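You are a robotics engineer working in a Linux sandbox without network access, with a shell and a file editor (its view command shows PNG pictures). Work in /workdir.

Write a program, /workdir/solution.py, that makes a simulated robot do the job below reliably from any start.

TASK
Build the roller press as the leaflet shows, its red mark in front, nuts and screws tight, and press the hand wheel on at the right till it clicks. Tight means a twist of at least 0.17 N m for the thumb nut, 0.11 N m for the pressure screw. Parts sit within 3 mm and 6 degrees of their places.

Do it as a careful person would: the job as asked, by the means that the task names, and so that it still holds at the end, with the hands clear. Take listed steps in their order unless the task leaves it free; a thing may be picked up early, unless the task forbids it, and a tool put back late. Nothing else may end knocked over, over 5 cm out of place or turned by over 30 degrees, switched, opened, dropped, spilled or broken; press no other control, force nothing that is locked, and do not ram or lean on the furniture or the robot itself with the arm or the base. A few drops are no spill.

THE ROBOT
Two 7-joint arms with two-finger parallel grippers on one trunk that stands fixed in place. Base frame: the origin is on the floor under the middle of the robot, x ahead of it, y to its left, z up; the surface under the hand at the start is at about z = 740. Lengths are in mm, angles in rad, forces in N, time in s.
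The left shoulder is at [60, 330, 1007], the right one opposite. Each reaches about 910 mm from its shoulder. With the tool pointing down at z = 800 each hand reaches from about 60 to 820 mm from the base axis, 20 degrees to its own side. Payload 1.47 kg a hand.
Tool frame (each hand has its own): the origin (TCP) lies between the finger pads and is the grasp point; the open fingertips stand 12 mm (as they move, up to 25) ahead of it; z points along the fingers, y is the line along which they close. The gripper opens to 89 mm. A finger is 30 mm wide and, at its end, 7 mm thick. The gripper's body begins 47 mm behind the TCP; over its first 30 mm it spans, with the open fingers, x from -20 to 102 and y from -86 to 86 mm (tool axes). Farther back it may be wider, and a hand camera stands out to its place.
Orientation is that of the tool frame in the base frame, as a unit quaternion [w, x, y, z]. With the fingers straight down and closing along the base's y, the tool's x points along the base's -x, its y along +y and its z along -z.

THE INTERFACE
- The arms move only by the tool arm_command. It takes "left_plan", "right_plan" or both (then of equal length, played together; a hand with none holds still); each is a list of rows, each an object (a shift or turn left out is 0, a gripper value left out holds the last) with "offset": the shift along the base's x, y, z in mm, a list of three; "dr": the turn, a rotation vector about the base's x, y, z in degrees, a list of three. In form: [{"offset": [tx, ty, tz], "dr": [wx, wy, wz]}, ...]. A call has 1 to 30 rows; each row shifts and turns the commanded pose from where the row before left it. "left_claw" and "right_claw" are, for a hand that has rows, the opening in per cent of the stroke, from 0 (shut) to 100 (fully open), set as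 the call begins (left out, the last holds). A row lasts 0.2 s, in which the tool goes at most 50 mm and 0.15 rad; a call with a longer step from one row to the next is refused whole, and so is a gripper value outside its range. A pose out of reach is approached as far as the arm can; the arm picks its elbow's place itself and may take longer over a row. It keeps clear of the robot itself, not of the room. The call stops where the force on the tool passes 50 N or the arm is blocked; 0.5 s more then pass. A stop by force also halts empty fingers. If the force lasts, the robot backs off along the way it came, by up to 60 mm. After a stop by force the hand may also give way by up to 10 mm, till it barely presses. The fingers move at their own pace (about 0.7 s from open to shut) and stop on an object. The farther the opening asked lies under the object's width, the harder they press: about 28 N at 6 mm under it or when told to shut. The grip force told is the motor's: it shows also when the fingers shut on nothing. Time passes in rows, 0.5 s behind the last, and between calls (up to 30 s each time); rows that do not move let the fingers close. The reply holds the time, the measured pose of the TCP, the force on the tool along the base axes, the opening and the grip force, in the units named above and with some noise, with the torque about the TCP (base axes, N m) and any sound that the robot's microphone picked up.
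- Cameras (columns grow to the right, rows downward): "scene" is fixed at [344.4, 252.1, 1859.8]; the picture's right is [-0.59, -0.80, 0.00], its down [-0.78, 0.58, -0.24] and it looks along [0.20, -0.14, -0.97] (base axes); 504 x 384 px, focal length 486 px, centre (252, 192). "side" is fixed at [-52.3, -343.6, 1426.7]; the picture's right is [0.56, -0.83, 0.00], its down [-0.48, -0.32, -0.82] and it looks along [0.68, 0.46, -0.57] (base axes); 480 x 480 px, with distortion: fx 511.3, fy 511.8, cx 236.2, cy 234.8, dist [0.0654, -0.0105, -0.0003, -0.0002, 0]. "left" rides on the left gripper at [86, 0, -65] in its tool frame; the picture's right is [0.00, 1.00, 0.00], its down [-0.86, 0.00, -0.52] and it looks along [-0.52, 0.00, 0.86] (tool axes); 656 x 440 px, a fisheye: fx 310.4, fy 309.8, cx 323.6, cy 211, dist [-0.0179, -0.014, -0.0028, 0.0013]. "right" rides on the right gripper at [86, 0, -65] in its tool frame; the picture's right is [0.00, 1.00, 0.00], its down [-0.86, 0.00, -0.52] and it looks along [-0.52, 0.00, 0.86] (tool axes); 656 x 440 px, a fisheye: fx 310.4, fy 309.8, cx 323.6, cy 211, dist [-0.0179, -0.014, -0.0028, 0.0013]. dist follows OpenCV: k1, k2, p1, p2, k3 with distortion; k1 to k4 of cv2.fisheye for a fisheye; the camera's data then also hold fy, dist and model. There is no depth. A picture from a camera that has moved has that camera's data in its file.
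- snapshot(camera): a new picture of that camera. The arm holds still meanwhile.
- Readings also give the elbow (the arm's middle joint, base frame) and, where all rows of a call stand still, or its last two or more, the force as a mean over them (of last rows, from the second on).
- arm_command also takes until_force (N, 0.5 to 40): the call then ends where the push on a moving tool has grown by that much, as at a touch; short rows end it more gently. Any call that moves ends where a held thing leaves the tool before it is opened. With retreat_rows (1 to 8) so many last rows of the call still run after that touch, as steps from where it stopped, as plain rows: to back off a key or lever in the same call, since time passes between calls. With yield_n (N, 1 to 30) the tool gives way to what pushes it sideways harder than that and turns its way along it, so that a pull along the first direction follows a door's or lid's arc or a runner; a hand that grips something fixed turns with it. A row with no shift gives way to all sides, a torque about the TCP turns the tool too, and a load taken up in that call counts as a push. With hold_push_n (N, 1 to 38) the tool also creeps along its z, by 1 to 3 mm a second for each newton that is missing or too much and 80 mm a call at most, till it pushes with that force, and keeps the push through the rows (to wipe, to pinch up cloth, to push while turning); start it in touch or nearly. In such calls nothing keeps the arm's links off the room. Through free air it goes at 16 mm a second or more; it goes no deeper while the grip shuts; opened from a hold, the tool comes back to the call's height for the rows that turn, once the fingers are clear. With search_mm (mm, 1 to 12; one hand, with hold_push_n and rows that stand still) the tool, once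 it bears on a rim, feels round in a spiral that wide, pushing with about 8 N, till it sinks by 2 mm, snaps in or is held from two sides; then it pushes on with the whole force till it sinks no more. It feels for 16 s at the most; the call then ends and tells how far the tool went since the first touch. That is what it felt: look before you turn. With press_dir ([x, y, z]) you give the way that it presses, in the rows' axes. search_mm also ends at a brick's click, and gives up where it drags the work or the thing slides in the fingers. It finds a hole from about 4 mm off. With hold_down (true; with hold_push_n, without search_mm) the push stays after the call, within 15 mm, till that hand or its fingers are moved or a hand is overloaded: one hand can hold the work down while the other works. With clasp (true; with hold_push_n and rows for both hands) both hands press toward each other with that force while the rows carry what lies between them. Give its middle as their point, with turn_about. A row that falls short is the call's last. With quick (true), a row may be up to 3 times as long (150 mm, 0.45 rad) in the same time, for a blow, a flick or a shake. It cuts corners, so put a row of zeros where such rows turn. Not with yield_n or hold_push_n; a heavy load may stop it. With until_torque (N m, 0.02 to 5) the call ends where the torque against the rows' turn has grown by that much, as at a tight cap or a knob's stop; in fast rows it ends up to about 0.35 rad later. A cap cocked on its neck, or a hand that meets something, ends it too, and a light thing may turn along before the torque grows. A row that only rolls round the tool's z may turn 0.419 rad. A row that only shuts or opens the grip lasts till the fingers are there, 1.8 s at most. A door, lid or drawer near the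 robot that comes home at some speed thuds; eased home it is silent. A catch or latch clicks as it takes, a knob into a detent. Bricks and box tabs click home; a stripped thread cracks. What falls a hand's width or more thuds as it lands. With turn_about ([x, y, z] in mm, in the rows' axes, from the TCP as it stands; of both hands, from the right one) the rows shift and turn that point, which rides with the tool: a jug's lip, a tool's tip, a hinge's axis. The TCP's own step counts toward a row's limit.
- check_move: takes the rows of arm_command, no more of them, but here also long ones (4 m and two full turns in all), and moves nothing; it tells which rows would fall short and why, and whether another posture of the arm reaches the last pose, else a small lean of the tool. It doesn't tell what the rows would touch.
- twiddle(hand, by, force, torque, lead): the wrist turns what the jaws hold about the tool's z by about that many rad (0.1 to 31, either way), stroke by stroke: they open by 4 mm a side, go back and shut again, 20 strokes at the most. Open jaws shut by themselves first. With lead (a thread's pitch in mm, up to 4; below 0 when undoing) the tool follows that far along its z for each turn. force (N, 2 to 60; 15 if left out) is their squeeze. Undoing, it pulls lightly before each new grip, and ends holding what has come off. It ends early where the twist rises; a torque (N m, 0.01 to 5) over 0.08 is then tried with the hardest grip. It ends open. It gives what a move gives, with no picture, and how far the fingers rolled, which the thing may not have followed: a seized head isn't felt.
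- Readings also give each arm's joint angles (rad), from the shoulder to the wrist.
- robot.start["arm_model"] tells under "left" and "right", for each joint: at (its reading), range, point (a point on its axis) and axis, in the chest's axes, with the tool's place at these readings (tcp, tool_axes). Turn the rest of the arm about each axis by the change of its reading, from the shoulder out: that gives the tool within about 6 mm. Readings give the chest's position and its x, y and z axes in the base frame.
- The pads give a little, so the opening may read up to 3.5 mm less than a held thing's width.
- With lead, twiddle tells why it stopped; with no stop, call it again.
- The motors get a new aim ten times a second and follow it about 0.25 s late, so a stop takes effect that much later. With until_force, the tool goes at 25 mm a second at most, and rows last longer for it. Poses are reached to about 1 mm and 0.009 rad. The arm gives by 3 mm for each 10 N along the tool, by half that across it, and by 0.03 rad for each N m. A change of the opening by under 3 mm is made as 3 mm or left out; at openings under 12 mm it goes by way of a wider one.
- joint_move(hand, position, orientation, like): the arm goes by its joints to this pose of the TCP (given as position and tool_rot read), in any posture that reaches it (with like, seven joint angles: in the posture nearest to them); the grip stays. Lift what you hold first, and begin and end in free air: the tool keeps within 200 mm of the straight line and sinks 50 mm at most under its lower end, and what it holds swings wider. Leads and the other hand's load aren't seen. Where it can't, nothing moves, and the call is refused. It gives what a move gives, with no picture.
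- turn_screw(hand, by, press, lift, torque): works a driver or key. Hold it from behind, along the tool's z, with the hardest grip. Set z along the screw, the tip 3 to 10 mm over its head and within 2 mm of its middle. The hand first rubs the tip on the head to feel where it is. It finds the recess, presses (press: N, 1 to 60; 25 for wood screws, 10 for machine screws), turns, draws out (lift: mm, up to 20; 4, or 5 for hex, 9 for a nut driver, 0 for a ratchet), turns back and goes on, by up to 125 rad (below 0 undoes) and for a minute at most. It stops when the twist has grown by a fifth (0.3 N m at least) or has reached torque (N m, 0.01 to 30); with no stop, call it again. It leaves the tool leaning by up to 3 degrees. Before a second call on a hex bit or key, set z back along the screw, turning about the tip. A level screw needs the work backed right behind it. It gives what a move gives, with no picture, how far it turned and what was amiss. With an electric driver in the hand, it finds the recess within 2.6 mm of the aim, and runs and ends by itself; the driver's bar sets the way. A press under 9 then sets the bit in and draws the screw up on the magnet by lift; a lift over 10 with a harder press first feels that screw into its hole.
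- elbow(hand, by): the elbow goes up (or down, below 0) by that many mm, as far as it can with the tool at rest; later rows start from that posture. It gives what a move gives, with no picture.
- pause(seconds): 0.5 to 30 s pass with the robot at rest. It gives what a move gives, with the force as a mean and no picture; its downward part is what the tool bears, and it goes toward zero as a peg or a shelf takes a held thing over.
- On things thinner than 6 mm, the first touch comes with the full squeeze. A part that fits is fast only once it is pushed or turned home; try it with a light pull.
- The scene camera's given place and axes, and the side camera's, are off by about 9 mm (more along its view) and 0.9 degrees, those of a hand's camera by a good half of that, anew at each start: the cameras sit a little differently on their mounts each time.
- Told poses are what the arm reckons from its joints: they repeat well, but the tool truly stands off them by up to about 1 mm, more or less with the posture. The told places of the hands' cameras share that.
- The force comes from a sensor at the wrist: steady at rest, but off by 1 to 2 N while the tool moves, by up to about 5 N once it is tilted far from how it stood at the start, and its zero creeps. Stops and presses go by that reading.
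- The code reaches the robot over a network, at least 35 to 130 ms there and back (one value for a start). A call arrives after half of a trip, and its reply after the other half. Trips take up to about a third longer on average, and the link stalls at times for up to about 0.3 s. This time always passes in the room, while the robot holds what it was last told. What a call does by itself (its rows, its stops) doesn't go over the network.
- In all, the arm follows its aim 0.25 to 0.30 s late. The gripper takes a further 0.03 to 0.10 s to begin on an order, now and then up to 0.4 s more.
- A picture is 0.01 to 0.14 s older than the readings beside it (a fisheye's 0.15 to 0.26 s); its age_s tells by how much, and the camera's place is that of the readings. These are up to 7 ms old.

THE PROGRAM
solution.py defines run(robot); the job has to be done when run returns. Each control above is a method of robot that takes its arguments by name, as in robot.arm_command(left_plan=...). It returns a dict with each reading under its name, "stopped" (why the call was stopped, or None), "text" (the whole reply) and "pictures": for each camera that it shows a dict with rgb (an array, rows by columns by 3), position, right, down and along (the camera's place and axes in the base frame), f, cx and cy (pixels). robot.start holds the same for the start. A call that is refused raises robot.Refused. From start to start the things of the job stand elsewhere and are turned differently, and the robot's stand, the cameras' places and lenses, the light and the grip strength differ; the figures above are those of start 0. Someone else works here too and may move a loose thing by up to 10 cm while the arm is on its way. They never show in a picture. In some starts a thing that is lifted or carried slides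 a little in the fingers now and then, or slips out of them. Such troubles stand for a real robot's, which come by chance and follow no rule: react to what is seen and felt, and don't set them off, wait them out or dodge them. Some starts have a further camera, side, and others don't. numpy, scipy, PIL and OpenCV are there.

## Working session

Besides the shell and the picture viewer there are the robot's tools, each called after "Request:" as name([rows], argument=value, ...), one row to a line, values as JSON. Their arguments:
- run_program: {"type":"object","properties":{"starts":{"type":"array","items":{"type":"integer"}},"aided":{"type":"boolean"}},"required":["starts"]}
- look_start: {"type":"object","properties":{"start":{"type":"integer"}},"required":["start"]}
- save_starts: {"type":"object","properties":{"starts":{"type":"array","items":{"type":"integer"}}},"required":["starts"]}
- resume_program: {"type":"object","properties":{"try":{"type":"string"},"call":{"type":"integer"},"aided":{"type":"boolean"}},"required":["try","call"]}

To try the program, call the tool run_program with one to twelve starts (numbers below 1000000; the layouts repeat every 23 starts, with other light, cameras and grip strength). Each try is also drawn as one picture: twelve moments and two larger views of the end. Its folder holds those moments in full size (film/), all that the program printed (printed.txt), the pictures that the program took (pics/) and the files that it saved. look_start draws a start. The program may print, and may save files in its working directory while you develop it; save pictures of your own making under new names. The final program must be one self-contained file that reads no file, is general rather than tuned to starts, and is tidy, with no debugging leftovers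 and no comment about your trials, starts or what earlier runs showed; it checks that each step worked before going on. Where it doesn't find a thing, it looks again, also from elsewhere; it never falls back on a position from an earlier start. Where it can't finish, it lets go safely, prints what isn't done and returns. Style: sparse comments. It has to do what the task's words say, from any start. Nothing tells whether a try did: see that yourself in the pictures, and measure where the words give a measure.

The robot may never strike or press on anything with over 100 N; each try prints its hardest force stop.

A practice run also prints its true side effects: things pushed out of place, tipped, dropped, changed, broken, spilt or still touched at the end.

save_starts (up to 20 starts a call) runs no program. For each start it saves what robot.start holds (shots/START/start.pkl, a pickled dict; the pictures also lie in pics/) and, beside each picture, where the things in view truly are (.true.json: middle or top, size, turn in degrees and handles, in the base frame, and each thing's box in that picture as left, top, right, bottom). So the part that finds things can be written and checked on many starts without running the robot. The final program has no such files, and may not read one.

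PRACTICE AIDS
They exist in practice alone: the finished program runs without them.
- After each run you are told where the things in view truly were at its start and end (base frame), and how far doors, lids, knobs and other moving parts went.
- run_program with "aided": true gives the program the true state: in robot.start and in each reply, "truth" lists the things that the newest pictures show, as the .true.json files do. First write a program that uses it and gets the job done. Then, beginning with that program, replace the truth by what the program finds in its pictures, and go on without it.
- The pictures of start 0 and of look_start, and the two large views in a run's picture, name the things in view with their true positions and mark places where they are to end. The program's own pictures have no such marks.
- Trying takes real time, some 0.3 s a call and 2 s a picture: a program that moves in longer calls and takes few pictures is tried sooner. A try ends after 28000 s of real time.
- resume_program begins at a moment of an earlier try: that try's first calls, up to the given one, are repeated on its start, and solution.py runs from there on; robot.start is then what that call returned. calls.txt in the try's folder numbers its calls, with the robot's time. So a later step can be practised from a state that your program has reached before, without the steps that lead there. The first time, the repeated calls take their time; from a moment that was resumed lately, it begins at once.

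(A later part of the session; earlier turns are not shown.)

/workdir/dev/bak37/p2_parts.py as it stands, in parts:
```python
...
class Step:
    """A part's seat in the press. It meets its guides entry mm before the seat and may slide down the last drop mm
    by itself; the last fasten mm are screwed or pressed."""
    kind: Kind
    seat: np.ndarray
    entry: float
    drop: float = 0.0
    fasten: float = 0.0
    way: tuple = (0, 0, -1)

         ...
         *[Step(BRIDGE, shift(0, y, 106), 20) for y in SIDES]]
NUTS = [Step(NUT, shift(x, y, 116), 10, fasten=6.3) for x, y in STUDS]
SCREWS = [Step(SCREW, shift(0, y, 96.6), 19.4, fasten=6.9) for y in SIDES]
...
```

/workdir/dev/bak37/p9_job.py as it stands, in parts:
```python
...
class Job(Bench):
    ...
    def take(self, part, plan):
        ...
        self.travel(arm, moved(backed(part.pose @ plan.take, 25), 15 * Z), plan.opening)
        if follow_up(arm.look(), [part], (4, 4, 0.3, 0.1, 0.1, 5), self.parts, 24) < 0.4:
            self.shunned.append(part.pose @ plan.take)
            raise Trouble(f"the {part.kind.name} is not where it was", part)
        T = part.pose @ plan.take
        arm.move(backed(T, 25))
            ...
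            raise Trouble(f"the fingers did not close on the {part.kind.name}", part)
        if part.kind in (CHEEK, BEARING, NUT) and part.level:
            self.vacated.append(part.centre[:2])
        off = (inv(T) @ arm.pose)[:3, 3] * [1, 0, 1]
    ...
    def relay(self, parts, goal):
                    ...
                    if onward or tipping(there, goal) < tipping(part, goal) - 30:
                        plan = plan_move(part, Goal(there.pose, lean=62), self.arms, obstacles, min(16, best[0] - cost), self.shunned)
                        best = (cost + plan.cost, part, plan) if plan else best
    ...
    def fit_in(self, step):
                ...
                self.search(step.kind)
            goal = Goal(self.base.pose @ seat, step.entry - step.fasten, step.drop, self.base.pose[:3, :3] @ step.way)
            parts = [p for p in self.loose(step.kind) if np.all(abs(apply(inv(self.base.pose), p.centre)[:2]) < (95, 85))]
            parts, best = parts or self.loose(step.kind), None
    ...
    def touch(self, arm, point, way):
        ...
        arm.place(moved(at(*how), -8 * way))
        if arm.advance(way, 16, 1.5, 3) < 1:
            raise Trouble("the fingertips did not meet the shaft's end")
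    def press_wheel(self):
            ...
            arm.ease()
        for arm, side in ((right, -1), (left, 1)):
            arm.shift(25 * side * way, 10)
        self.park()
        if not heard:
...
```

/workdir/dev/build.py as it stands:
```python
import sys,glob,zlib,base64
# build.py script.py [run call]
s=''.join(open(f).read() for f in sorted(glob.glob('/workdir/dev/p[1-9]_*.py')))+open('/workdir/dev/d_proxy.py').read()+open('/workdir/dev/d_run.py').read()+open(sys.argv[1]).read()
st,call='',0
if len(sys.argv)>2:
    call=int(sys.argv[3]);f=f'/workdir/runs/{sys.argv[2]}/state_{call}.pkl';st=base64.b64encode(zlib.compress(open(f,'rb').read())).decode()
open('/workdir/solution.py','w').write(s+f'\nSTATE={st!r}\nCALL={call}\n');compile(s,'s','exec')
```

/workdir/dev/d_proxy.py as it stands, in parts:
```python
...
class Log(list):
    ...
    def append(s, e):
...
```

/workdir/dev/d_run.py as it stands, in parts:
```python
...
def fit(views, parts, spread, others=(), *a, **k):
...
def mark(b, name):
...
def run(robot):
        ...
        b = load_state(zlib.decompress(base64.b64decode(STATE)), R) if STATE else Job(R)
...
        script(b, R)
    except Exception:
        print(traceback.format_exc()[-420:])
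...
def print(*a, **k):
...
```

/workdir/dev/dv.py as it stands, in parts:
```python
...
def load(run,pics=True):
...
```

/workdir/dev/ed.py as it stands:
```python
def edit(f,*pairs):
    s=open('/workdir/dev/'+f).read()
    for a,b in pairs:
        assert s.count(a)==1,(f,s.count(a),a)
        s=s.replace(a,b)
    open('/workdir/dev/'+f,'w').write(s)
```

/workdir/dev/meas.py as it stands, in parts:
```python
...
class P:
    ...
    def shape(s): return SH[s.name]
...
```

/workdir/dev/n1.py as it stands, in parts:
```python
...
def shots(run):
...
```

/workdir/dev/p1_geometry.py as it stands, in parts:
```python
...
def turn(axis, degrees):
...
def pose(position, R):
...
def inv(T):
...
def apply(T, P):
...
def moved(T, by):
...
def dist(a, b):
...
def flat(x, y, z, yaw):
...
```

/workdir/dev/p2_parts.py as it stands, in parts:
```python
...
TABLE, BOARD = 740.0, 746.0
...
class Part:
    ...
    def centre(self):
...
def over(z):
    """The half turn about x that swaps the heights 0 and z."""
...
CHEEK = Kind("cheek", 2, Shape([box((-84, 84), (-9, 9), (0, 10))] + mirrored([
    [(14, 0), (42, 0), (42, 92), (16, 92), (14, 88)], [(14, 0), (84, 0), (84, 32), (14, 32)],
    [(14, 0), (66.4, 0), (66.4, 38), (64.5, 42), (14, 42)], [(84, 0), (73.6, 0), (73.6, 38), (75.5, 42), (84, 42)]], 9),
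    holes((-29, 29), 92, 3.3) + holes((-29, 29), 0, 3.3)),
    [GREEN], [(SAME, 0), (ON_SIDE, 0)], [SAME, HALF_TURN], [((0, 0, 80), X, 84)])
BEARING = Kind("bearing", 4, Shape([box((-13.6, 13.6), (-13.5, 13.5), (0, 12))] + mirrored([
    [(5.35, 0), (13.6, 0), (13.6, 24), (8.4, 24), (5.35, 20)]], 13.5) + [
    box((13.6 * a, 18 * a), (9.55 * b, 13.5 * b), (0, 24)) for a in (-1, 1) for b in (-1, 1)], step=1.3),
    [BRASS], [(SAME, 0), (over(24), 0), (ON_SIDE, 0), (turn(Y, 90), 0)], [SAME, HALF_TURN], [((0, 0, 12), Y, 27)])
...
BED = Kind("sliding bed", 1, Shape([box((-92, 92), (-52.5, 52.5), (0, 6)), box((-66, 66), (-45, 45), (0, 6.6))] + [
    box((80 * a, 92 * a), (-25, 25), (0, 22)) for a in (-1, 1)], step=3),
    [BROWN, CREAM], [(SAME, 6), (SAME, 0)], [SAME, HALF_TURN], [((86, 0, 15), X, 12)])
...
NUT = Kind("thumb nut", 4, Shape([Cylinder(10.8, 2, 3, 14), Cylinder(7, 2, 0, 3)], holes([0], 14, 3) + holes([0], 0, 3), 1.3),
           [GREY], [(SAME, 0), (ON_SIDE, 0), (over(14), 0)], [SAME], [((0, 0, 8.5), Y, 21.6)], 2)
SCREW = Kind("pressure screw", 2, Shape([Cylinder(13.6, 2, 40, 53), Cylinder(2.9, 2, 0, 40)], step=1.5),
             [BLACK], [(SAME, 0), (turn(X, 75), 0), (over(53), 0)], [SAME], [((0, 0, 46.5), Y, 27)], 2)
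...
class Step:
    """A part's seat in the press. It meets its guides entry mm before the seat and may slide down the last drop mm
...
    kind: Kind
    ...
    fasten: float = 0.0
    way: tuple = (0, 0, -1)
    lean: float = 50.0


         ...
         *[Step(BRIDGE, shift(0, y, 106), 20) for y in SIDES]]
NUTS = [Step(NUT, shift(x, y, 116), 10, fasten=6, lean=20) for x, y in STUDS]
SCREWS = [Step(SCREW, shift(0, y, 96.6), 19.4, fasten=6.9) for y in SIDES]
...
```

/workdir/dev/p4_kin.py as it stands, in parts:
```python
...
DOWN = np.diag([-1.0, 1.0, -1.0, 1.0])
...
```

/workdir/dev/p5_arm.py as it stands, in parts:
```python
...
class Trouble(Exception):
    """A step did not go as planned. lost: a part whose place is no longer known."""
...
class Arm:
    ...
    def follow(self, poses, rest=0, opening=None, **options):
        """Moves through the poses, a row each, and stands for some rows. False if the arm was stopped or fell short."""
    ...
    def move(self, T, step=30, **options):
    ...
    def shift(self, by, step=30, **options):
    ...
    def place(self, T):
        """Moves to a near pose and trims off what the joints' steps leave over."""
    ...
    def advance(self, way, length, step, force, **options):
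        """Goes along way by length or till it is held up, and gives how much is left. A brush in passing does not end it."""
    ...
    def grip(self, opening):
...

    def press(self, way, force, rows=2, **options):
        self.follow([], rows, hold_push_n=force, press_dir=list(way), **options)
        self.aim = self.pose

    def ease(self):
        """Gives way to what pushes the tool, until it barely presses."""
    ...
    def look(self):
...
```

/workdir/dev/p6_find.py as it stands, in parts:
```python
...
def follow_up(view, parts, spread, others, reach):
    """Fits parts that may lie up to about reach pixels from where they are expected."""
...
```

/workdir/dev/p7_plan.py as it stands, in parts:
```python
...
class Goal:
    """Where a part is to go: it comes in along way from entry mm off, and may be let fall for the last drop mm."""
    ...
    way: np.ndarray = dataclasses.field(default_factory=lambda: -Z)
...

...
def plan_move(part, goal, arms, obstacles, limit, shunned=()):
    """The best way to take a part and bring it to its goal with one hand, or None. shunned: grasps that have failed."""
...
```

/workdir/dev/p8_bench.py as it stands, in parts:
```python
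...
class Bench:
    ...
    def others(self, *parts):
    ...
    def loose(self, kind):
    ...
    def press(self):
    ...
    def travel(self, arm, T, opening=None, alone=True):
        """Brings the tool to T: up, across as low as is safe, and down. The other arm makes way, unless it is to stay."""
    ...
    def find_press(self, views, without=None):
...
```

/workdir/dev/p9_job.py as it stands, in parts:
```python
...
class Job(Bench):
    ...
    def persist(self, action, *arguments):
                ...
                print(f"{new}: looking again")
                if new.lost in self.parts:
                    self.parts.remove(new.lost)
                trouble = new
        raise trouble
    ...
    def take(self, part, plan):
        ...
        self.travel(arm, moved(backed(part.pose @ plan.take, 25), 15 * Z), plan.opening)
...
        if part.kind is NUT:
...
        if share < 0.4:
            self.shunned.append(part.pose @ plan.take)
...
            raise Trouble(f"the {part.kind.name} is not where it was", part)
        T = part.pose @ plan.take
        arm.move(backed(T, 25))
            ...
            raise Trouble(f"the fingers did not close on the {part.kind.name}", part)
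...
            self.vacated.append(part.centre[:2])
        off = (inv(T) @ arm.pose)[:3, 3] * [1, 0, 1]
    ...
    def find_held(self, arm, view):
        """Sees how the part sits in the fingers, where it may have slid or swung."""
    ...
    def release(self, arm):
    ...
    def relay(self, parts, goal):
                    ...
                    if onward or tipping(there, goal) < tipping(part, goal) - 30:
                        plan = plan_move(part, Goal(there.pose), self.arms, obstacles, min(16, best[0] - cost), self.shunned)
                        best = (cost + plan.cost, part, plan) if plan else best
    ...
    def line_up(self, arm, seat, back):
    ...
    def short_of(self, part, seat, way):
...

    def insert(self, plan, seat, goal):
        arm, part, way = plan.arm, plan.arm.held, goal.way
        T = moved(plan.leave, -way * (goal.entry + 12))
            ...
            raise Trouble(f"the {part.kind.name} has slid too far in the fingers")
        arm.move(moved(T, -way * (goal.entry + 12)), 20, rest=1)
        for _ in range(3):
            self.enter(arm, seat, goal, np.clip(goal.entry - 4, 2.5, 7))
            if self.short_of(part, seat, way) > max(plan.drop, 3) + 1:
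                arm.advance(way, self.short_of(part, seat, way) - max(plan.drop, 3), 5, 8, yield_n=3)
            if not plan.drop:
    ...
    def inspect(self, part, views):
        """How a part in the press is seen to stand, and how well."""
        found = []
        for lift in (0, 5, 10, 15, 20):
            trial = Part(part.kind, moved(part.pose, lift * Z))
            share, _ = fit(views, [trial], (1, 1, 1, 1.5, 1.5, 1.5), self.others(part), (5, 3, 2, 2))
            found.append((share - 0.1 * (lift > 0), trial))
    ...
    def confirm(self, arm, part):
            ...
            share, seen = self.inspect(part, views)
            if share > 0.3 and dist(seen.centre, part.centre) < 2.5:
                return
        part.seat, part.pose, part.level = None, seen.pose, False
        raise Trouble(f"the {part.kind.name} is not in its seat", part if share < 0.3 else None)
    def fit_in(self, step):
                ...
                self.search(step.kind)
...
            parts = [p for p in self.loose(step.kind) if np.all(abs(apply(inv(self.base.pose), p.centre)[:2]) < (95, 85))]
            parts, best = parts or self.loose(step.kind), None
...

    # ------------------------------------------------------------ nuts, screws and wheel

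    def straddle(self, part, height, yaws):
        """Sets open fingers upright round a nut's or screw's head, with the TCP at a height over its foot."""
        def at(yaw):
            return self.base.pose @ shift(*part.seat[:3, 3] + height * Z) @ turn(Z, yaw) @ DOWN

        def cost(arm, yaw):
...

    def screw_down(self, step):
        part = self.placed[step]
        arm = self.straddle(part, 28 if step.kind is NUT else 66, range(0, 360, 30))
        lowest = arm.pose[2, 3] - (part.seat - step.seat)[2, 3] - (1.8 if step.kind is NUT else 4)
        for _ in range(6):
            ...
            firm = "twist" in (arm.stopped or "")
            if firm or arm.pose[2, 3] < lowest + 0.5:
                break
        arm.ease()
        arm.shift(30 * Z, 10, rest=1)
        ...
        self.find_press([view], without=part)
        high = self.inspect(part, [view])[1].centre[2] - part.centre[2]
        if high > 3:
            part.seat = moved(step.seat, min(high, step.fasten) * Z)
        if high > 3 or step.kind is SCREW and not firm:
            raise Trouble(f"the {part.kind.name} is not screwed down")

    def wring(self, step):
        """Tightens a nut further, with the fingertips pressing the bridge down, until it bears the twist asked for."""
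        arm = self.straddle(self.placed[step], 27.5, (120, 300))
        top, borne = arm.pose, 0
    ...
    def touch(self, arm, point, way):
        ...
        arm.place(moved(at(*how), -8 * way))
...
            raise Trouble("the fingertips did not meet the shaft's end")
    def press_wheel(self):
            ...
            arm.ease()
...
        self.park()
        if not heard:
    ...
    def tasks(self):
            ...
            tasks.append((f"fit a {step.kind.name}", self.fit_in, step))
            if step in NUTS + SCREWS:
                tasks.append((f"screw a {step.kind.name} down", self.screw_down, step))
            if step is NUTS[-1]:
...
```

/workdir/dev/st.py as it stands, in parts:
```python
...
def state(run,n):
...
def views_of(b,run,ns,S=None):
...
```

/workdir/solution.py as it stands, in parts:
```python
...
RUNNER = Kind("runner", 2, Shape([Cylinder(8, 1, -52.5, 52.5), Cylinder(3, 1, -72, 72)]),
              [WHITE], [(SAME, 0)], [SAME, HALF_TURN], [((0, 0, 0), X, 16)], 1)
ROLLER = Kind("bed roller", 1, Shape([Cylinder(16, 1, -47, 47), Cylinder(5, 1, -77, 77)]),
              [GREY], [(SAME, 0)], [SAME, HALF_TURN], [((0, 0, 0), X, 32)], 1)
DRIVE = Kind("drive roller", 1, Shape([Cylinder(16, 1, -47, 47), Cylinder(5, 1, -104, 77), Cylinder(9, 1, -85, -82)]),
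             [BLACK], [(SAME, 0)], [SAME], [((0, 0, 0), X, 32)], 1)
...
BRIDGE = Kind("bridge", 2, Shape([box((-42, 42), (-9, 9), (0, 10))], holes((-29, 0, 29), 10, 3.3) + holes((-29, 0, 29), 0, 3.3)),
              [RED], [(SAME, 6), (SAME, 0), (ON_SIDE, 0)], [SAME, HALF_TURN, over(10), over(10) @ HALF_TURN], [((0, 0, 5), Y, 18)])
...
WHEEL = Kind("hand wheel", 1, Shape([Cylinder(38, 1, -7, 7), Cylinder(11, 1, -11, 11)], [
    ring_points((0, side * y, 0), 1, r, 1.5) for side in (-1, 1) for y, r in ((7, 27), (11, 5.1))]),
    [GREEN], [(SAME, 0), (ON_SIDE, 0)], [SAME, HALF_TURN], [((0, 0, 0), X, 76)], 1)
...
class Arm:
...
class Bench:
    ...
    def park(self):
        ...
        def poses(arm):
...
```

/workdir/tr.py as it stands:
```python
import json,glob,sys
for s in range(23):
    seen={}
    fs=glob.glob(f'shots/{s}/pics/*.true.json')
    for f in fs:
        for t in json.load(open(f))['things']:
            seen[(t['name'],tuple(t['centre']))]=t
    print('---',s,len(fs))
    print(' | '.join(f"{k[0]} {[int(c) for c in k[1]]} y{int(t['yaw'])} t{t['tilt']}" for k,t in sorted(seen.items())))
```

```bash
cd /workdir/dev; export OMP_NUM_THREADS=1; grep -c "centre_bed" p9_job.py; python - <<'E'
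from ed import edit
edit('p9_job.py',
('''                if new.lost in self.parts:
                    self.parts.remove(new.lost)
''','''                if new.lost in self.parts:
                    self.parts.remove(new.lost)
'''),
('''        if follow_up(arm.look(), [part], (4, 4, 0.3, 0.1, 0.1, 5), self.parts, 24) < 0.4:
            self.shunned.append(part.pose @ plan.take)
            raise Trouble(f"the {part.kind.name} is not where it was", part)
''','''        view, spread = arm.look(), (4, 4, 0.3, 0.1, 0.1, 5)
        share = follow_up(view, [part], spread, self.parts, 24)
        if part.kind is NUT:
            other = Part(NUT, part.pose @ over(14))
            if follow_up(view, [other], spread, self.others(part), 24) > max(share + 0.04, 0.45):
                part.pose = other.pose
                raise Trouble("a thumb nut lies the other way round")
        if share < 0.4:
            self.shunned.append(part.pose @ plan.take)
            self.mirages += [part] * (share < 0.3 and part.quality < 0.6)
            raise Trouble(f"the {part.kind.name} is not where it was", part)
'''),
('''        if part.kind in (CHEEK, BEARING, NUT) and part.level:
''','''        if part.kind in (CHEEK, BEARING, NUT) and abs(apply(part.pose, part.shape.corners)[:, 2].min() - BOARD) < 2 and part.level:
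'''),
('''            goal = Goal(self.base.pose @ seat, step.entry - step.fasten, step.drop, self.base.pose[:3, :3] @ step.way)
''','''            goal = Goal(self.base.pose @ seat, step.entry - step.fasten, step.drop, self.base.pose[:3, :3] @ step.way, step.lean)
'''),
('''        if arm.advance(way, 16, 1.5, 3) < 1:''','''        if arm.advance(way, 22, 1.5, 3) < 1:'''),
('''        for arm, side in ((right, -1), (left, 1)):
            arm.shift(25 * side * way, 10)
''','''        left.shift(25 * way, 10)
        right.shift(1.8 * way, rest=1)
        right.shift(-25 * way, 10)
'''))
edit('p2_parts.py',('''    by itself; the last fasten mm are screwed or pressed."""''','''    by itself; the last fasten mm are screwed or pressed. The tool may lean by up to lean degrees."""'''),
('''    way: tuple = (0, 0, -1)
''','''    way: tuple = (0, 0, -1)
    lean: float = 50.0
'''),('10, fasten=6.3) for','10, fasten=6, lean=20) for'))
edit('p7_plan.py',('    lean: float = 50.0','    lean: float = 62.0'))
edit('p9_job.py',('Goal(there.pose, lean=62)','Goal(there.pose)'))
edit('d_run.py',("        script(b, R)\n","        b.mirages = getattr(b, 'mirages', [])\n        script(b, R)\n"))
E
cat > s3.py <<'E'
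def script(b, R):
    step = b.tasks()[b.done][2]
    seat = moved(step.seat, -step.fasten * np.array(step.way))
    goal = Goal(b.base.pose @ seat, step.entry - step.fasten, step.drop, b.base.pose[:3, :3] @ step.way, step.lean)
    part, plan = min(((p, plan_move(p, goal, b.arms, b.parts + b.fixed, 10)) for p in b.loose(NUT)), key=lambda o: o[1].cost)
    b.take(part, plan); arm = plan.arm
    b.travel(arm, moved(plan.leave, 16 * Z))
    for off in [(0, 0), (1.3, 0), (-1.3, 0), (0, 1.5), (2.2, 0), (0, -2.2), (-2, 2), (3, 0), (0, 0)]:
        b.line_up(arm, seat, 7 * Z)
        p0 = arm.pose[:3, 3]; arm.place(moved(arm.pose, [*off, 0])); p1 = arm.pose[:3, 3]
        arm.advance(-Z, 8, 1, 3); p2 = arm.pose[:3, 3]; s2 = b.short_of(part, seat, -Z); t = arm.text
        arm.press(-Z, 8, search_mm=3.5); s3 = b.short_of(part, seat, -Z)
        print((p1 - p0)[:2].round(1), 'touch %.1f' % s2, 'end %.1f' % s3, (arm.pose[:3, 3] - p0)[:2].round(1), 'F', arm.force.round(), arm.stopped[-90:] if arm.stopped else None)
        arm.ease(); print('eased %.1f' % b.short_of(part, seat, -Z))
        arm.shift(12 * Z, 4, rest=1)
E
python build.py s3.py 037_start4 310
```

```text
0
```

Request:
resume_program(try="037_start4", call=310, aided=true)

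```text
start 4: the program ran to its end; ended at 765 s after 125 calls; force stops 0; side effects: mini nut1 is still touched; picture: runs/038_start4/film.png
truly, at the start (base frame, mm): press base middle [605.0, 130.0, 809.0], turned -90.0 degrees; bed roller middle [667.0, -75.0, 762.0], turned -180.0 degrees; drive roller middle [732.0, -88.0, 762.0], turned -180.0 degrees; side cheek middle [660.0, 265.0, 792.0], turned -90.0 degrees; thin runner middle [608.0, -75.0, 754.0], turned -180.0 degrees; brass bearing middle [559.0, 507.0, 758.0], turned -76.0 degrees; brass bearing middle [493.0, 406.0, 758.0], turned -90.0 degrees; red bridge middle [600.0, -210.0, 757.0], turned -90.0 degrees; side cheek middle [660.0, 327.0, 792.0], turned -90.0 degrees; thin runner middle [558.0, -75.0, 754.0], turned -180.0 degrees; brass bearing middle [454.0, 559.0, 758.0], turned -98.0 degrees; brass bearing middle [493.0, 474.0, 758.0], turned -90.0 degrees; red bridge middle [600.0, -265.0, 757.0], turned -90.0 degrees; sliding bed middle [698.0, 505.0, 763.0], turned 128.0 degrees; thumb nut middle [490.0, 5.0, 753.0], turned -90.0 degrees; thumb nut middle [490.0, -48.0, 753.0], turned -90.0 degrees
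truly, at the end (base frame, mm): press base middle [605.0, 130.0, 809.0], turned -90.0 degrees; bed roller middle [605.0, 130.0, 787.0], turned 180.0 degrees; drive roller middle [606.0, 117.0, 825.0], turned 180.0 degrees; side cheek middle [606.0, 193.0, 806.0], turned -90.0 degrees; thin runner middle [675.0, 130.0, 795.0], turned 180.0 degrees; brass bearing middle [605.0, 68.0, 782.0], turned 90.0 degrees; brass bearing middle [606.0, 193.0, 830.0], turned -90.0 degrees; red bridge middle [605.0, 68.0, 857.0], turned 90.0 degrees; side cheek middle [605.0, 68.0, 806.0], turned -90.0 degrees; thin runner middle [536.0, 131.0, 795.0], turned 0.0 degrees; brass bearing middle [606.0, 193.0, 782.0], turned -90.0 degrees; brass bearing middle [605.0, 68.0, 830.0], turned -90.0 degrees; red bridge middle [606.0, 193.0, 857.0], turned -90.0 degrees; sliding bed middle [604.0, 130.0, 814.0], turned -90.0 degrees; thumb nut middle [490.0, 5.0, 753.0], turned -90.0 degrees; thumb nut middle [634.0, 194.0, 889.0], turned 89.0 degrees
@329 [-0.2  0.1] touch 2.7 end -0.5 [-0.6  1.3] F [-1.  0.  8.] ank and bears again, or is held from two sides; the commanded pose is now the measured one
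@330 eased 1.8
@342 [ 1.6 -0.6] touch 3.6 end -0.6 [-0.9  0.6] F [-2. -0.  7.] ank and bears again, or is held from two sides; the commanded pose is now the measured one
@343 eased 1.6
@355 [-0.9  0. ] touch -0.5 end -0.7 [-1.4  0.7] F [-3.  1.  7.] ank and bears again, or is held from two sides; the commanded pose is now the measured one
@356 eased 2.2
@368 [0.8 2.4] touch 3.9 end -0.4 [-1.6 -0.4] F [-2.  0.  7.] ank and bears again, or is held from two sides; the commanded pose is now the measured one
@369 eased 1.7
@377 [2.  0.3] touch 3.9 end -0.4 [-1.7  0.9] F [-2. -0.  7.] ank and bears again, or is held from two sides; the commanded pose is now the measured one
@378 eased 1.5
@391 [ 0.2 -2.8] touch 3.1 end -1.1 [-1.3  0. ] F [-1. -1.  7.] ank and bears again, or is held from two sides; the commanded pose is now the measured one
@392 eased 1.2
@406 [-2.1  1.8] touch 3.5 end -0.9 [-1.6 -0.2] F [-2. -1.  7.] ank and bears again, or is held from two sides; the commanded pose is now the measured one
@407 eased 1.4
@420 [ 3.1 -0.2] touch 3.6 end -6.9 [10.5  6.7] F [-1.  0.  7.] ank and bears again, or is held from two sides; the commanded pose is now the measured one
@421 eased -5.0
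@433 [-0.1 -0.1] touch 3.5 end -0.6 [-1.4  0. ] F [-1. -0.  7.] ank and bears again, or is held from two sides; the commanded pose is now the measured one
@434 eased 1.6
@435 real 413 cpu 12 MB 120
```

```bash
cd /workdir/dev; export OMP_NUM_THREADS=1; python tr.py 037_start10 660 700 | cut -c1-330 | grep -v '^[0-9]* [lr] [0-9]*  |' | head -20; cat > n8.py <<'E'
from dv import *
import re,collections
C=collections.Counter()
for run in sorted(glob.glob('/workdir/runs/037*')):
    L=load(os.path.basename(run),False);task='';out=[]
    for nm,k,r in L[1:]:
        if nm=='mark': task=k['name'];out.append('|'+task.split()[0]) if ('screw' in task and 'fit' not in task) else None
        if nm=='twiddle' and isinstance(r,dict):
            C[(r['stopped'] or '')[:150]]+=1;out.append('%.0f%s'%(float(re.findall(r'rolled: ([-\d.]+)',r['text'])[0]),'T' if 'twist' in (r['stopped'] or '') else '?' if r['stopped'] else ''))
    print(run[-7:],*out)
print(C)
E
python n8.py
```

```text
     find_press base 0.61/2121 -0.20 0.05 -0.15 -0.03 0.02 -0.00
     inspect thumb nut 0.32/119 -0.45 0.40 -0.36 0.11 -0.27 0.00
== 22 screw a thumb nut down @ 660
662 l 26 claw=37.9 | 593.0 74.9 926.0 w34.1 F -1 0 1 M -0.01 -0.17 0.02
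     find_press base 0.59/2386 0.51 -0.05 -0.23 0.15 -0.02 0.01
665 l 4 until_f=6 | 593.8 75.4 896.5 w34.1 F -1 -0 0 M 0.06 -0.13 0.02
666 l twidd by=31.0 lead=1 torque=0.2 force=30 | 594.0 74.7 899.8 w0.0 F -1 -1 1 M 0.05 -0.07 0.01 fingers rolled: 15.708 strokes: 6 stopped: the grip shut on nothing
667 l twidd by=31.0 lead=1 torque=0.2 force=30 | 594.1 74.8 899.9 w0.0 F -1 -0 1 M 0.04 -0.08 0.01 fingers rolled: 0.0 strokes: 0 stopped: the jaws are shut, and hold nothing
668 l twidd by=31.0 lead=1 torque=0.2 force=30 | 594.1 74.8 899.9 w0.0 F -1 -0 1 M 0.05 -0.09 0.01 fingers rolled: 0.0 strokes: 0 stopped: the jaws are shut, and hold nothing
669 l twidd by=31.0 lead=1 torque=0.2 force=30 | 594.1 74.8 899.9 w0.0 F -1 -0 1 M 0.05 -0.10 0.02 fingers rolled: 0.0 strokes: 0 stopped: the jaws are shut, and hold nothing
670 l twidd by=31.0 lead=1 torque=0.2 force=30 | 594.1 74.7 899.9 w0.0 F -0 -0 1 M 0.05 -0.06 0.02 fingers rolled: 0.0 strokes: 0 stopped: the jaws are shut, and hold nothing
671 l twidd by=31.0 lead=1 torque=0.2 force=30 | 594.1 74.7 899.9 w0.0 F -1 -0 1 M 0.05 -0.09 0.02 fingers rolled: 0.0 strokes: 0 stopped: the jaws are shut, and hold nothing
     find_press base 0.61/2421 -0.27 0.23 -0.04 0.00 -0.00 0.02
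     inspect thumb nut 0.50/98 -0.34 -0.73 -0.07 0.20 -0.01 -0.00
== 23 tighten a thumb nut @ 673
674 l 10 claw=37.9 | 652.6 200.6 919.3 w34.1 F -1 -0 0 M 0.05 -0.14 0.01
     find_press base 0.57/1649 0.10 -0.43 -0.09 -0.09 0.01 -0.07
680 l 5 until_f=6 | 653.6 199.7 888.8 w34.1 F -1 -1 0 M 0.09 -0.20 0.02
683 l 1 claw=0.0 | 653.1 199.4 889.3 w22.0 F -4 -1 1 M 0.06 -0.11 0.01
684 l 20 hold_pu=7 | 652.0 198.7 886.8 w21.6 F -8 -1 8 M -0.01 -0.01 0.30
_start1 |16 19 19 8 6T |18 19 16 8 14 2T |20 19 16 4T |22 19 16 16 3T |28 19 16 2T |30 19 16 3T |31 0T |32 0T
start10 |16 19 19 6T |18 19 16 4T |20 19 16 4T |22 16? 0? 0? 0? 0? 0? |28 19 15 3T |30 18 16 3T |31 0T |32 0T
start11 |16 19 16 3T |18 19 15 4T |20 19 16 4T |22 19 16 10 8T |28 19 16 2T |30 19 16 3T |31 0T |32 0T
start13 |16 18 16 3T |18 18 16 8T |20 19 16 4T |22 18 16 4T |28 19 16 3T |30 18 16 3T |31 0T |32 0T
start14 |16 19 16 11? 5T |18 19 15 4T |20 18 16 4T |22 19 16 3T |28 19 15 3T |30 19 16 3T |31 0T |32 0T
start16 |16 19 16 4T |18 19 16 4T |20 18 16 5T |22 19 16 3T |28 19 16 3T |30 19 16 3T |31 0T |32 0T
_start2 |16 19 16 5T |18 19 16 12T |20 19 16 7T |22 19 16 8 0T |28 19 16 3T |30 19 16 3T |31 0T |32 0T
_start3 |16 18 16 6T |18 19 16 3T
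_start4 |16 19 16 12 1T |18 19 16 3T |20 19 16 4T |22 19 16 3T |28 19 16 2T |30 19 16 3T |31 0T |32 0T
_start7 |16 19 16 7T |18 19 16 7T |20 19 16 8 |22 19 16 8T |28 19 9 10T |30 19 16 3T |31 0T |32 0T
Counter({'': 118, 'the twist at the wrist rose to the torque asked for': 72, 'the jaws are shut, and hold nothing': 5, 'the grip shut on nothing': 1, 'it turns too hard, or the strokes slip, at about 0.24 N m': 1})
```

```bash
cd /workdir/dev; export OMP_NUM_THREADS=1; cat > n9.py <<'E'
from st import *
for run in sys.argv[1:]:
    run='037_start'+run;S=shots(run);L=load(run,False)
    m=[k['n'] for nm,k,r in L if nm=='mark' and k['name'].startswith('10 ')][0];b=state(run,m)
    n=max(x for x in S if x<=m);v=views_of(b,run,[n],S)[0];bed=[p for p in b.parts if p.kind is BED][0]
    st={}
    for x in sorted(S):
        if x<=m+12:
            for t in S[x]['truth'] or []: st[t['name']]=t
    B=flat(*st['press base']['centre'],st['press base']['yaw']+90);tx=apply(inv(B),st['sliding bed']['centre'])[:2]
    b.find_press([v],without=bed);out=[]
    for dx in (0,-3,3,-6,6):
        t=Part(BED,bed.pose@shift(dx));sh,c=fit([v],[t],(3,1,.3,.2,.2,1.5),b.others(bed),(5,3,2,2));out.append('%.2f:%.1f'%(sh,(inv(b.base.pose)@t.pose)[0,3]))
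    s,t=b.inspect(bed,[v])
    print(run,'truth',tx.round(1),'inspect %.2f %.1f'%(s,(inv(b.base.pose)@t.pose)[0,3]),*out)
E
python n9.py 1 2 3 4 7 10 11 13 14 16
```

```text
037_start1 truth [ 0. -1.] inspect 0.84 0.2 0.83:0.3 0.83:0.2 0.83:0.3 0.36:-6.3 0.83:0.3
037_start2 truth [1. 0.] inspect 0.85 0.9 0.84:1.0 0.84:1.0 0.84:1.0 0.59:-11.0 0.84:1.0
037_start3 truth [-2.  0.] inspect 0.82 -2.4 0.80:-2.4 0.81:-2.4 0.80:-2.4 0.80:-2.4 0.47:9.5
037_start4 truth [1. 0.] inspect 0.85 0.7 0.83:0.8 0.84:0.8 0.83:0.8 0.53:-11.1 0.83:0.8
037_start7 truth [ 0. -2.] inspect 0.85 0.5 0.84:0.6 0.84:0.6 0.85:0.6 0.58:-11.7 0.84:0.6
037_start10 truth [ 0. -1.] inspect 0.82 0.1 0.80:0.2 0.80:0.2 0.80:0.2 0.78:-0.0 0.80:0.2
037_start11 truth [-2.   0.1] inspect 0.85 -1.4 0.84:-1.4 0.85:-1.4 0.85:-1.3 0.85:-1.4 0.39:6.5
037_start13 truth [ 3.  -0.9] inspect 0.67 -0.1 0.64:-0.1 0.64:-0.1 0.87:2.7 0.46:-8.1 0.87:2.7
037_start14 truth [ 2.  -0.1] inspect 0.85 1.5 0.84:1.6 0.85:1.6 0.84:1.6 0.57:-10.4 0.84:1.6
037_start16 truth [ 2. -1.] inspect 0.87 1.7 0.87:1.8 0.87:1.8 0.87:1.8 0.52:-10.3 0.87:1.8
```

```bash
cd /workdir/dev; export OMP_NUM_THREADS=1; python - <<'E'
from ed import edit
edit('p9_job.py',
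('''    def insert(self, plan, seat, goal):
''','''    def thread_on(self, arm, seat):
        """Sets the held nut on its stud: lined up by sight, then by feeling round in a spiral."""
        for _ in range(4):
            self.line_up(arm, seat, 7 * Z)
            over = arm.pose
            arm.advance(-Z, 8, 1, 3)
            arm.follow([], 2, hold_push_n=8, press_dir=[0, 0, -1], search_mm=3)
            arm.aim = arm.pose
            arm.follow([], 2)
            self.find_held(arm, arm.look())
            if -2.5 < self.short_of(arm.held, seat, -Z) < 1.4 and dist(arm.pose[:2, 3], over[:2, 3]) < 4:
                return self.release(arm)
            arm.shift((over - arm.pose)[2, 3] * Z, 4, rest=1)
        raise Trouble("the thumb nut did not go on")

    def insert(self, plan, seat, goal):
'''),
('''        arm.move(moved(T, -way * (goal.entry + 12)), 20, rest=1)
        for _ in range(3):
''','''        arm.move(moved(T, -way * (goal.entry + 12)), 20, rest=1)
        if part.kind is NUT:
            return self.thread_on(arm, seat)
        for _ in range(3):
'''),
('''        found = []
        for lift in (0, 5, 10, 15, 20):
            trial = Part(part.kind, moved(part.pose, lift * Z))
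''','''        found = []
        for along, lift in [(0, z) for z in (0, 5, 10, 15, 20)] + [(-3, 0), (3, 0)] * (part.kind is BED):
            trial = Part(part.kind, moved(part.pose @ shift(along), lift * Z))
'''),
('''            if share > 0.3 and dist(seen.centre, part.centre) < 2.5:
                return
''','''            off = (seen.centre - part.centre) @ self.base.pose[:3, :3] * [0.4 if part.kind is BED else 1, 1, 1]
            if share > 0.3 and np.linalg.norm(off) < 2.5:
                return
'''),
('''    def straddle(self, part, height, yaws):
        """Sets open fingers upright round a nut's or screw's head, with the TCP at a height over its foot."""
        def at(yaw):
            return self.base.pose @ shift(*part.seat[:3, 3] + height * Z) @ turn(Z, yaw) @ DOWN
''','''    def straddle(self, part, point, yaws):
        """Sets open fingers upright round a head or handle in the press, with the TCP at a point of that part."""
        def at(yaw):
            return self.base.pose @ shift(*apply(part.seat, point)) @ turn(Z, yaw) @ DOWN
'''),
('''    def screw_down(self, step):
        part = self.placed[step]
        arm = self.straddle(part, 28 if step.kind is NUT else 66, range(0, 360, 30))
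''','''    def centre_bed(self, step):
        """Rolls the bed to the middle of its travel by shutting the fingers round its front handle."""
        bed = self.placed[step]
        for _ in range(4):
            view = self.busy.look()
            self.find_press([view], without=bed)
            share, seen = self.inspect(bed, [view])
            if share > 0.5 and abs((seen.centre - bed.centre) @ self.base.pose[:3, 0]) < 1.2:
                return
            arm = self.straddle(bed, (-86, 0, 36), (90, 270))
            arm.grip(4)
            arm.grip(24)
            arm.shift(30 * Z, 10, rest=1)
        self.doubts.append("the sliding bed does not look centred")

    def screw_down(self, step):
        if self.placed[step] not in self.parts:
            self.fit_in(step)
        part = self.placed[step]
        arm = self.straddle(part, (28 if step.kind is NUT else 66) * Z, range(0, 360, 30))
'''),
('''            if firm or arm.pose[2, 3] < lowest + 0.5:
                break
''','''            if firm or arm.width < 10 or arm.pose[2, 3] < lowest + 0.5:
                break
        missed = arm.width < 10
        arm.grip(part.kind.pinches[0][2] + 12)
'''),
('''        high = self.inspect(part, [view])[1].centre[2] - part.centre[2]
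        if high > 3:
            part.seat = moved(step.seat, min(high, step.fasten) * Z)
        if high > 3 or step.kind is SCREW and not firm:
''','''        share, seen = self.inspect(part, [view])
        if share < 0.25:
            raise Trouble(f"the {part.kind.name} is gone from its place", part)
        high = seen.centre[2] - part.centre[2]
        if high > 3:
            part.seat = moved(step.seat, min(high, step.fasten) * Z)
        if high > 3 or missed or step.kind is SCREW and not firm:
'''),
('''        arm = self.straddle(self.placed[step], 27.5, (120, 300))''','''        arm = self.straddle(self.placed[step], 27.5 * Z, (120, 300))'''),
('''            if step in NUTS + SCREWS:
''','''            if step.kind is BED:
                tasks.append(("centre the sliding bed", self.centre_bed, step))
            if step in NUTS + SCREWS:
'''),
('''    # ------------------------------------------------------------ nuts, screws and wheel''','''    # ------------------------------------------------------------ bed, nuts, screws and wheel'''))
edit('p5_arm.py',('''    def press(self, way, force, rows=2, **options):
        self.follow([], rows, hold_push_n=force, press_dir=list(way), **options)
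        self.aim = self.pose

''',''))
E
python - <<'E'
import sys;sys.argv=['x']
from dv import *
import collections
for run in sorted(glob.glob('/workdir/runs/037*')):
    L=load(os.path.basename(run),False);task='';out=collections.defaultdict(list)
    for nm,k,r in L[1:]:
        if nm=='mark': task=k['name']
        if nm=='fit' and k['who']=='inspect' and ('down' in task or 'tighten a pr' in task): out[task.split()[0]].append(k['share'])
    print(run[-7:],*['%s:%.2f'%(a,max(b)) for a,b in out.items()])
E
```

```text
_start1 16:0.74 18:0.76 20:0.69 22:0.74 28:0.72 30:0.76 31:0.81 32:0.83
start10 16:0.64 18:0.64 20:0.68 22:0.50 28:0.75 30:0.73 31:0.73 32:0.77
start11 16:0.68 18:0.77 20:0.70 22:0.70 28:0.78 30:0.78 31:0.79 32:0.80
start13 16:0.77 18:0.72 20:0.67 22:0.73 28:0.75 30:0.74 31:0.75 32:0.79
start14 16:0.72 18:0.69 20:0.70 22:0.67 28:0.77 30:0.74 31:0.82 32:0.85
start16 16:0.79 18:0.73 20:0.70 22:0.76 28:0.82 30:0.80 31:0.84 32:0.83
_start2 16:0.69 18:0.74 20:0.70 22:0.72 28:0.81 30:0.78 31:0.81 32:0.83
_start3 16:0.77 18:0.73
_start4 16:0.69 18:0.73 20:0.73 22:0.67 28:0.80 30:0.75 31:0.82 32:0.83
_start7 16:0.71 18:0.69 20:0.64 22:0.73 28:0.83 30:0.79 31:0.78 32:0.87
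```

```bash
cd /workdir/dev; export OMP_NUM_THREADS=1; python - <<'E'
from ed import edit
edit('p9_job.py',('''        missed = arm.width < 10
        arm.grip(part.kind.pinches[0][2] + 12)
        arm.ease()
        arm.shift(30 * Z, 10, rest=1)
''','''        missed = arm.width < 10
        arm.ease()
        arm.shift(30 * Z, 10, rest=1, opening=35 if missed else None)
'''))
edit('d_run.py',("        b.mirages = getattr(b, 'mirages', [])\n","        if not hasattr(b, 'mirages'): b.mirages = []; b.done += b.done > 9\n"))
E
cat > s4.py <<'E'
STOP = 99
_follow = Arm.follow
DROP = {}
def follow(self, poses, rest=0, opening=None, **options):
    if self.held and len(poses) > 8 and not options and DROP.get('now'):
        k = min(DROP.pop('now'), len(poses) - 4); w = self.held_width; name = self.held.kind.name
        _follow(self, poses[:k])
        print('DROP', name, self.held.centre.round())
        _follow(self, poses[k:k + 2], 0, min(w + 10, 88.7))
        self.grip(max(w - 8, 0))
        return _follow(self, poses[k + 2:], rest, opening)
    return _follow(self, poses, rest, opening, **options)
Arm.follow = follow
def script(b, R):
    tasks = b.tasks()
    if not hasattr(b, 'drops'):
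        rng = np.random.default_rng(int(abs(R.start['pictures']['scene']['position'][0]) * 1000))
        kinds = [CHEEK, RUNNER, ROLLER, BED, DRIVE, BEARING, BRIDGE, NUT, SCREW, WHEEL]; p = np.array([2, 2, 1, 1, 1, 1.5, 1, 2.5, 2, .7])
        b.drops = {}
        for j in rng.choice(10, 4, replace=False, p=p / p.sum()):
            b.drops[int(rng.choice([i for i, t in enumerate(tasks) if t[0] == 'fit a ' + kinds[j].name]))] = int(rng.integers(1, 12))
    for i in range(getattr(b, 'done', 0), min(STOP, len(tasks))):
        b.done = i; mark(b, '%d %s' % (i, tasks[i][0])); DROP['now'] = b.drops.get(i); b.persist(*tasks[i][1:])
    b.done = i + 1; mark(b, 'end'); b.park(); print(b.doubts)
E
python build.py s4.py; python -c "
import pickle;s=pickle.load(open('/workdir/shots/0/start.pkl','rb'));print(s['pictures']['scene']['position'])"; python -m pyflakes ../solution.py 2>&1 | head
```

```text
[ 344.4  252.1 1859.8]
python3.13: No module named pyflakes
```

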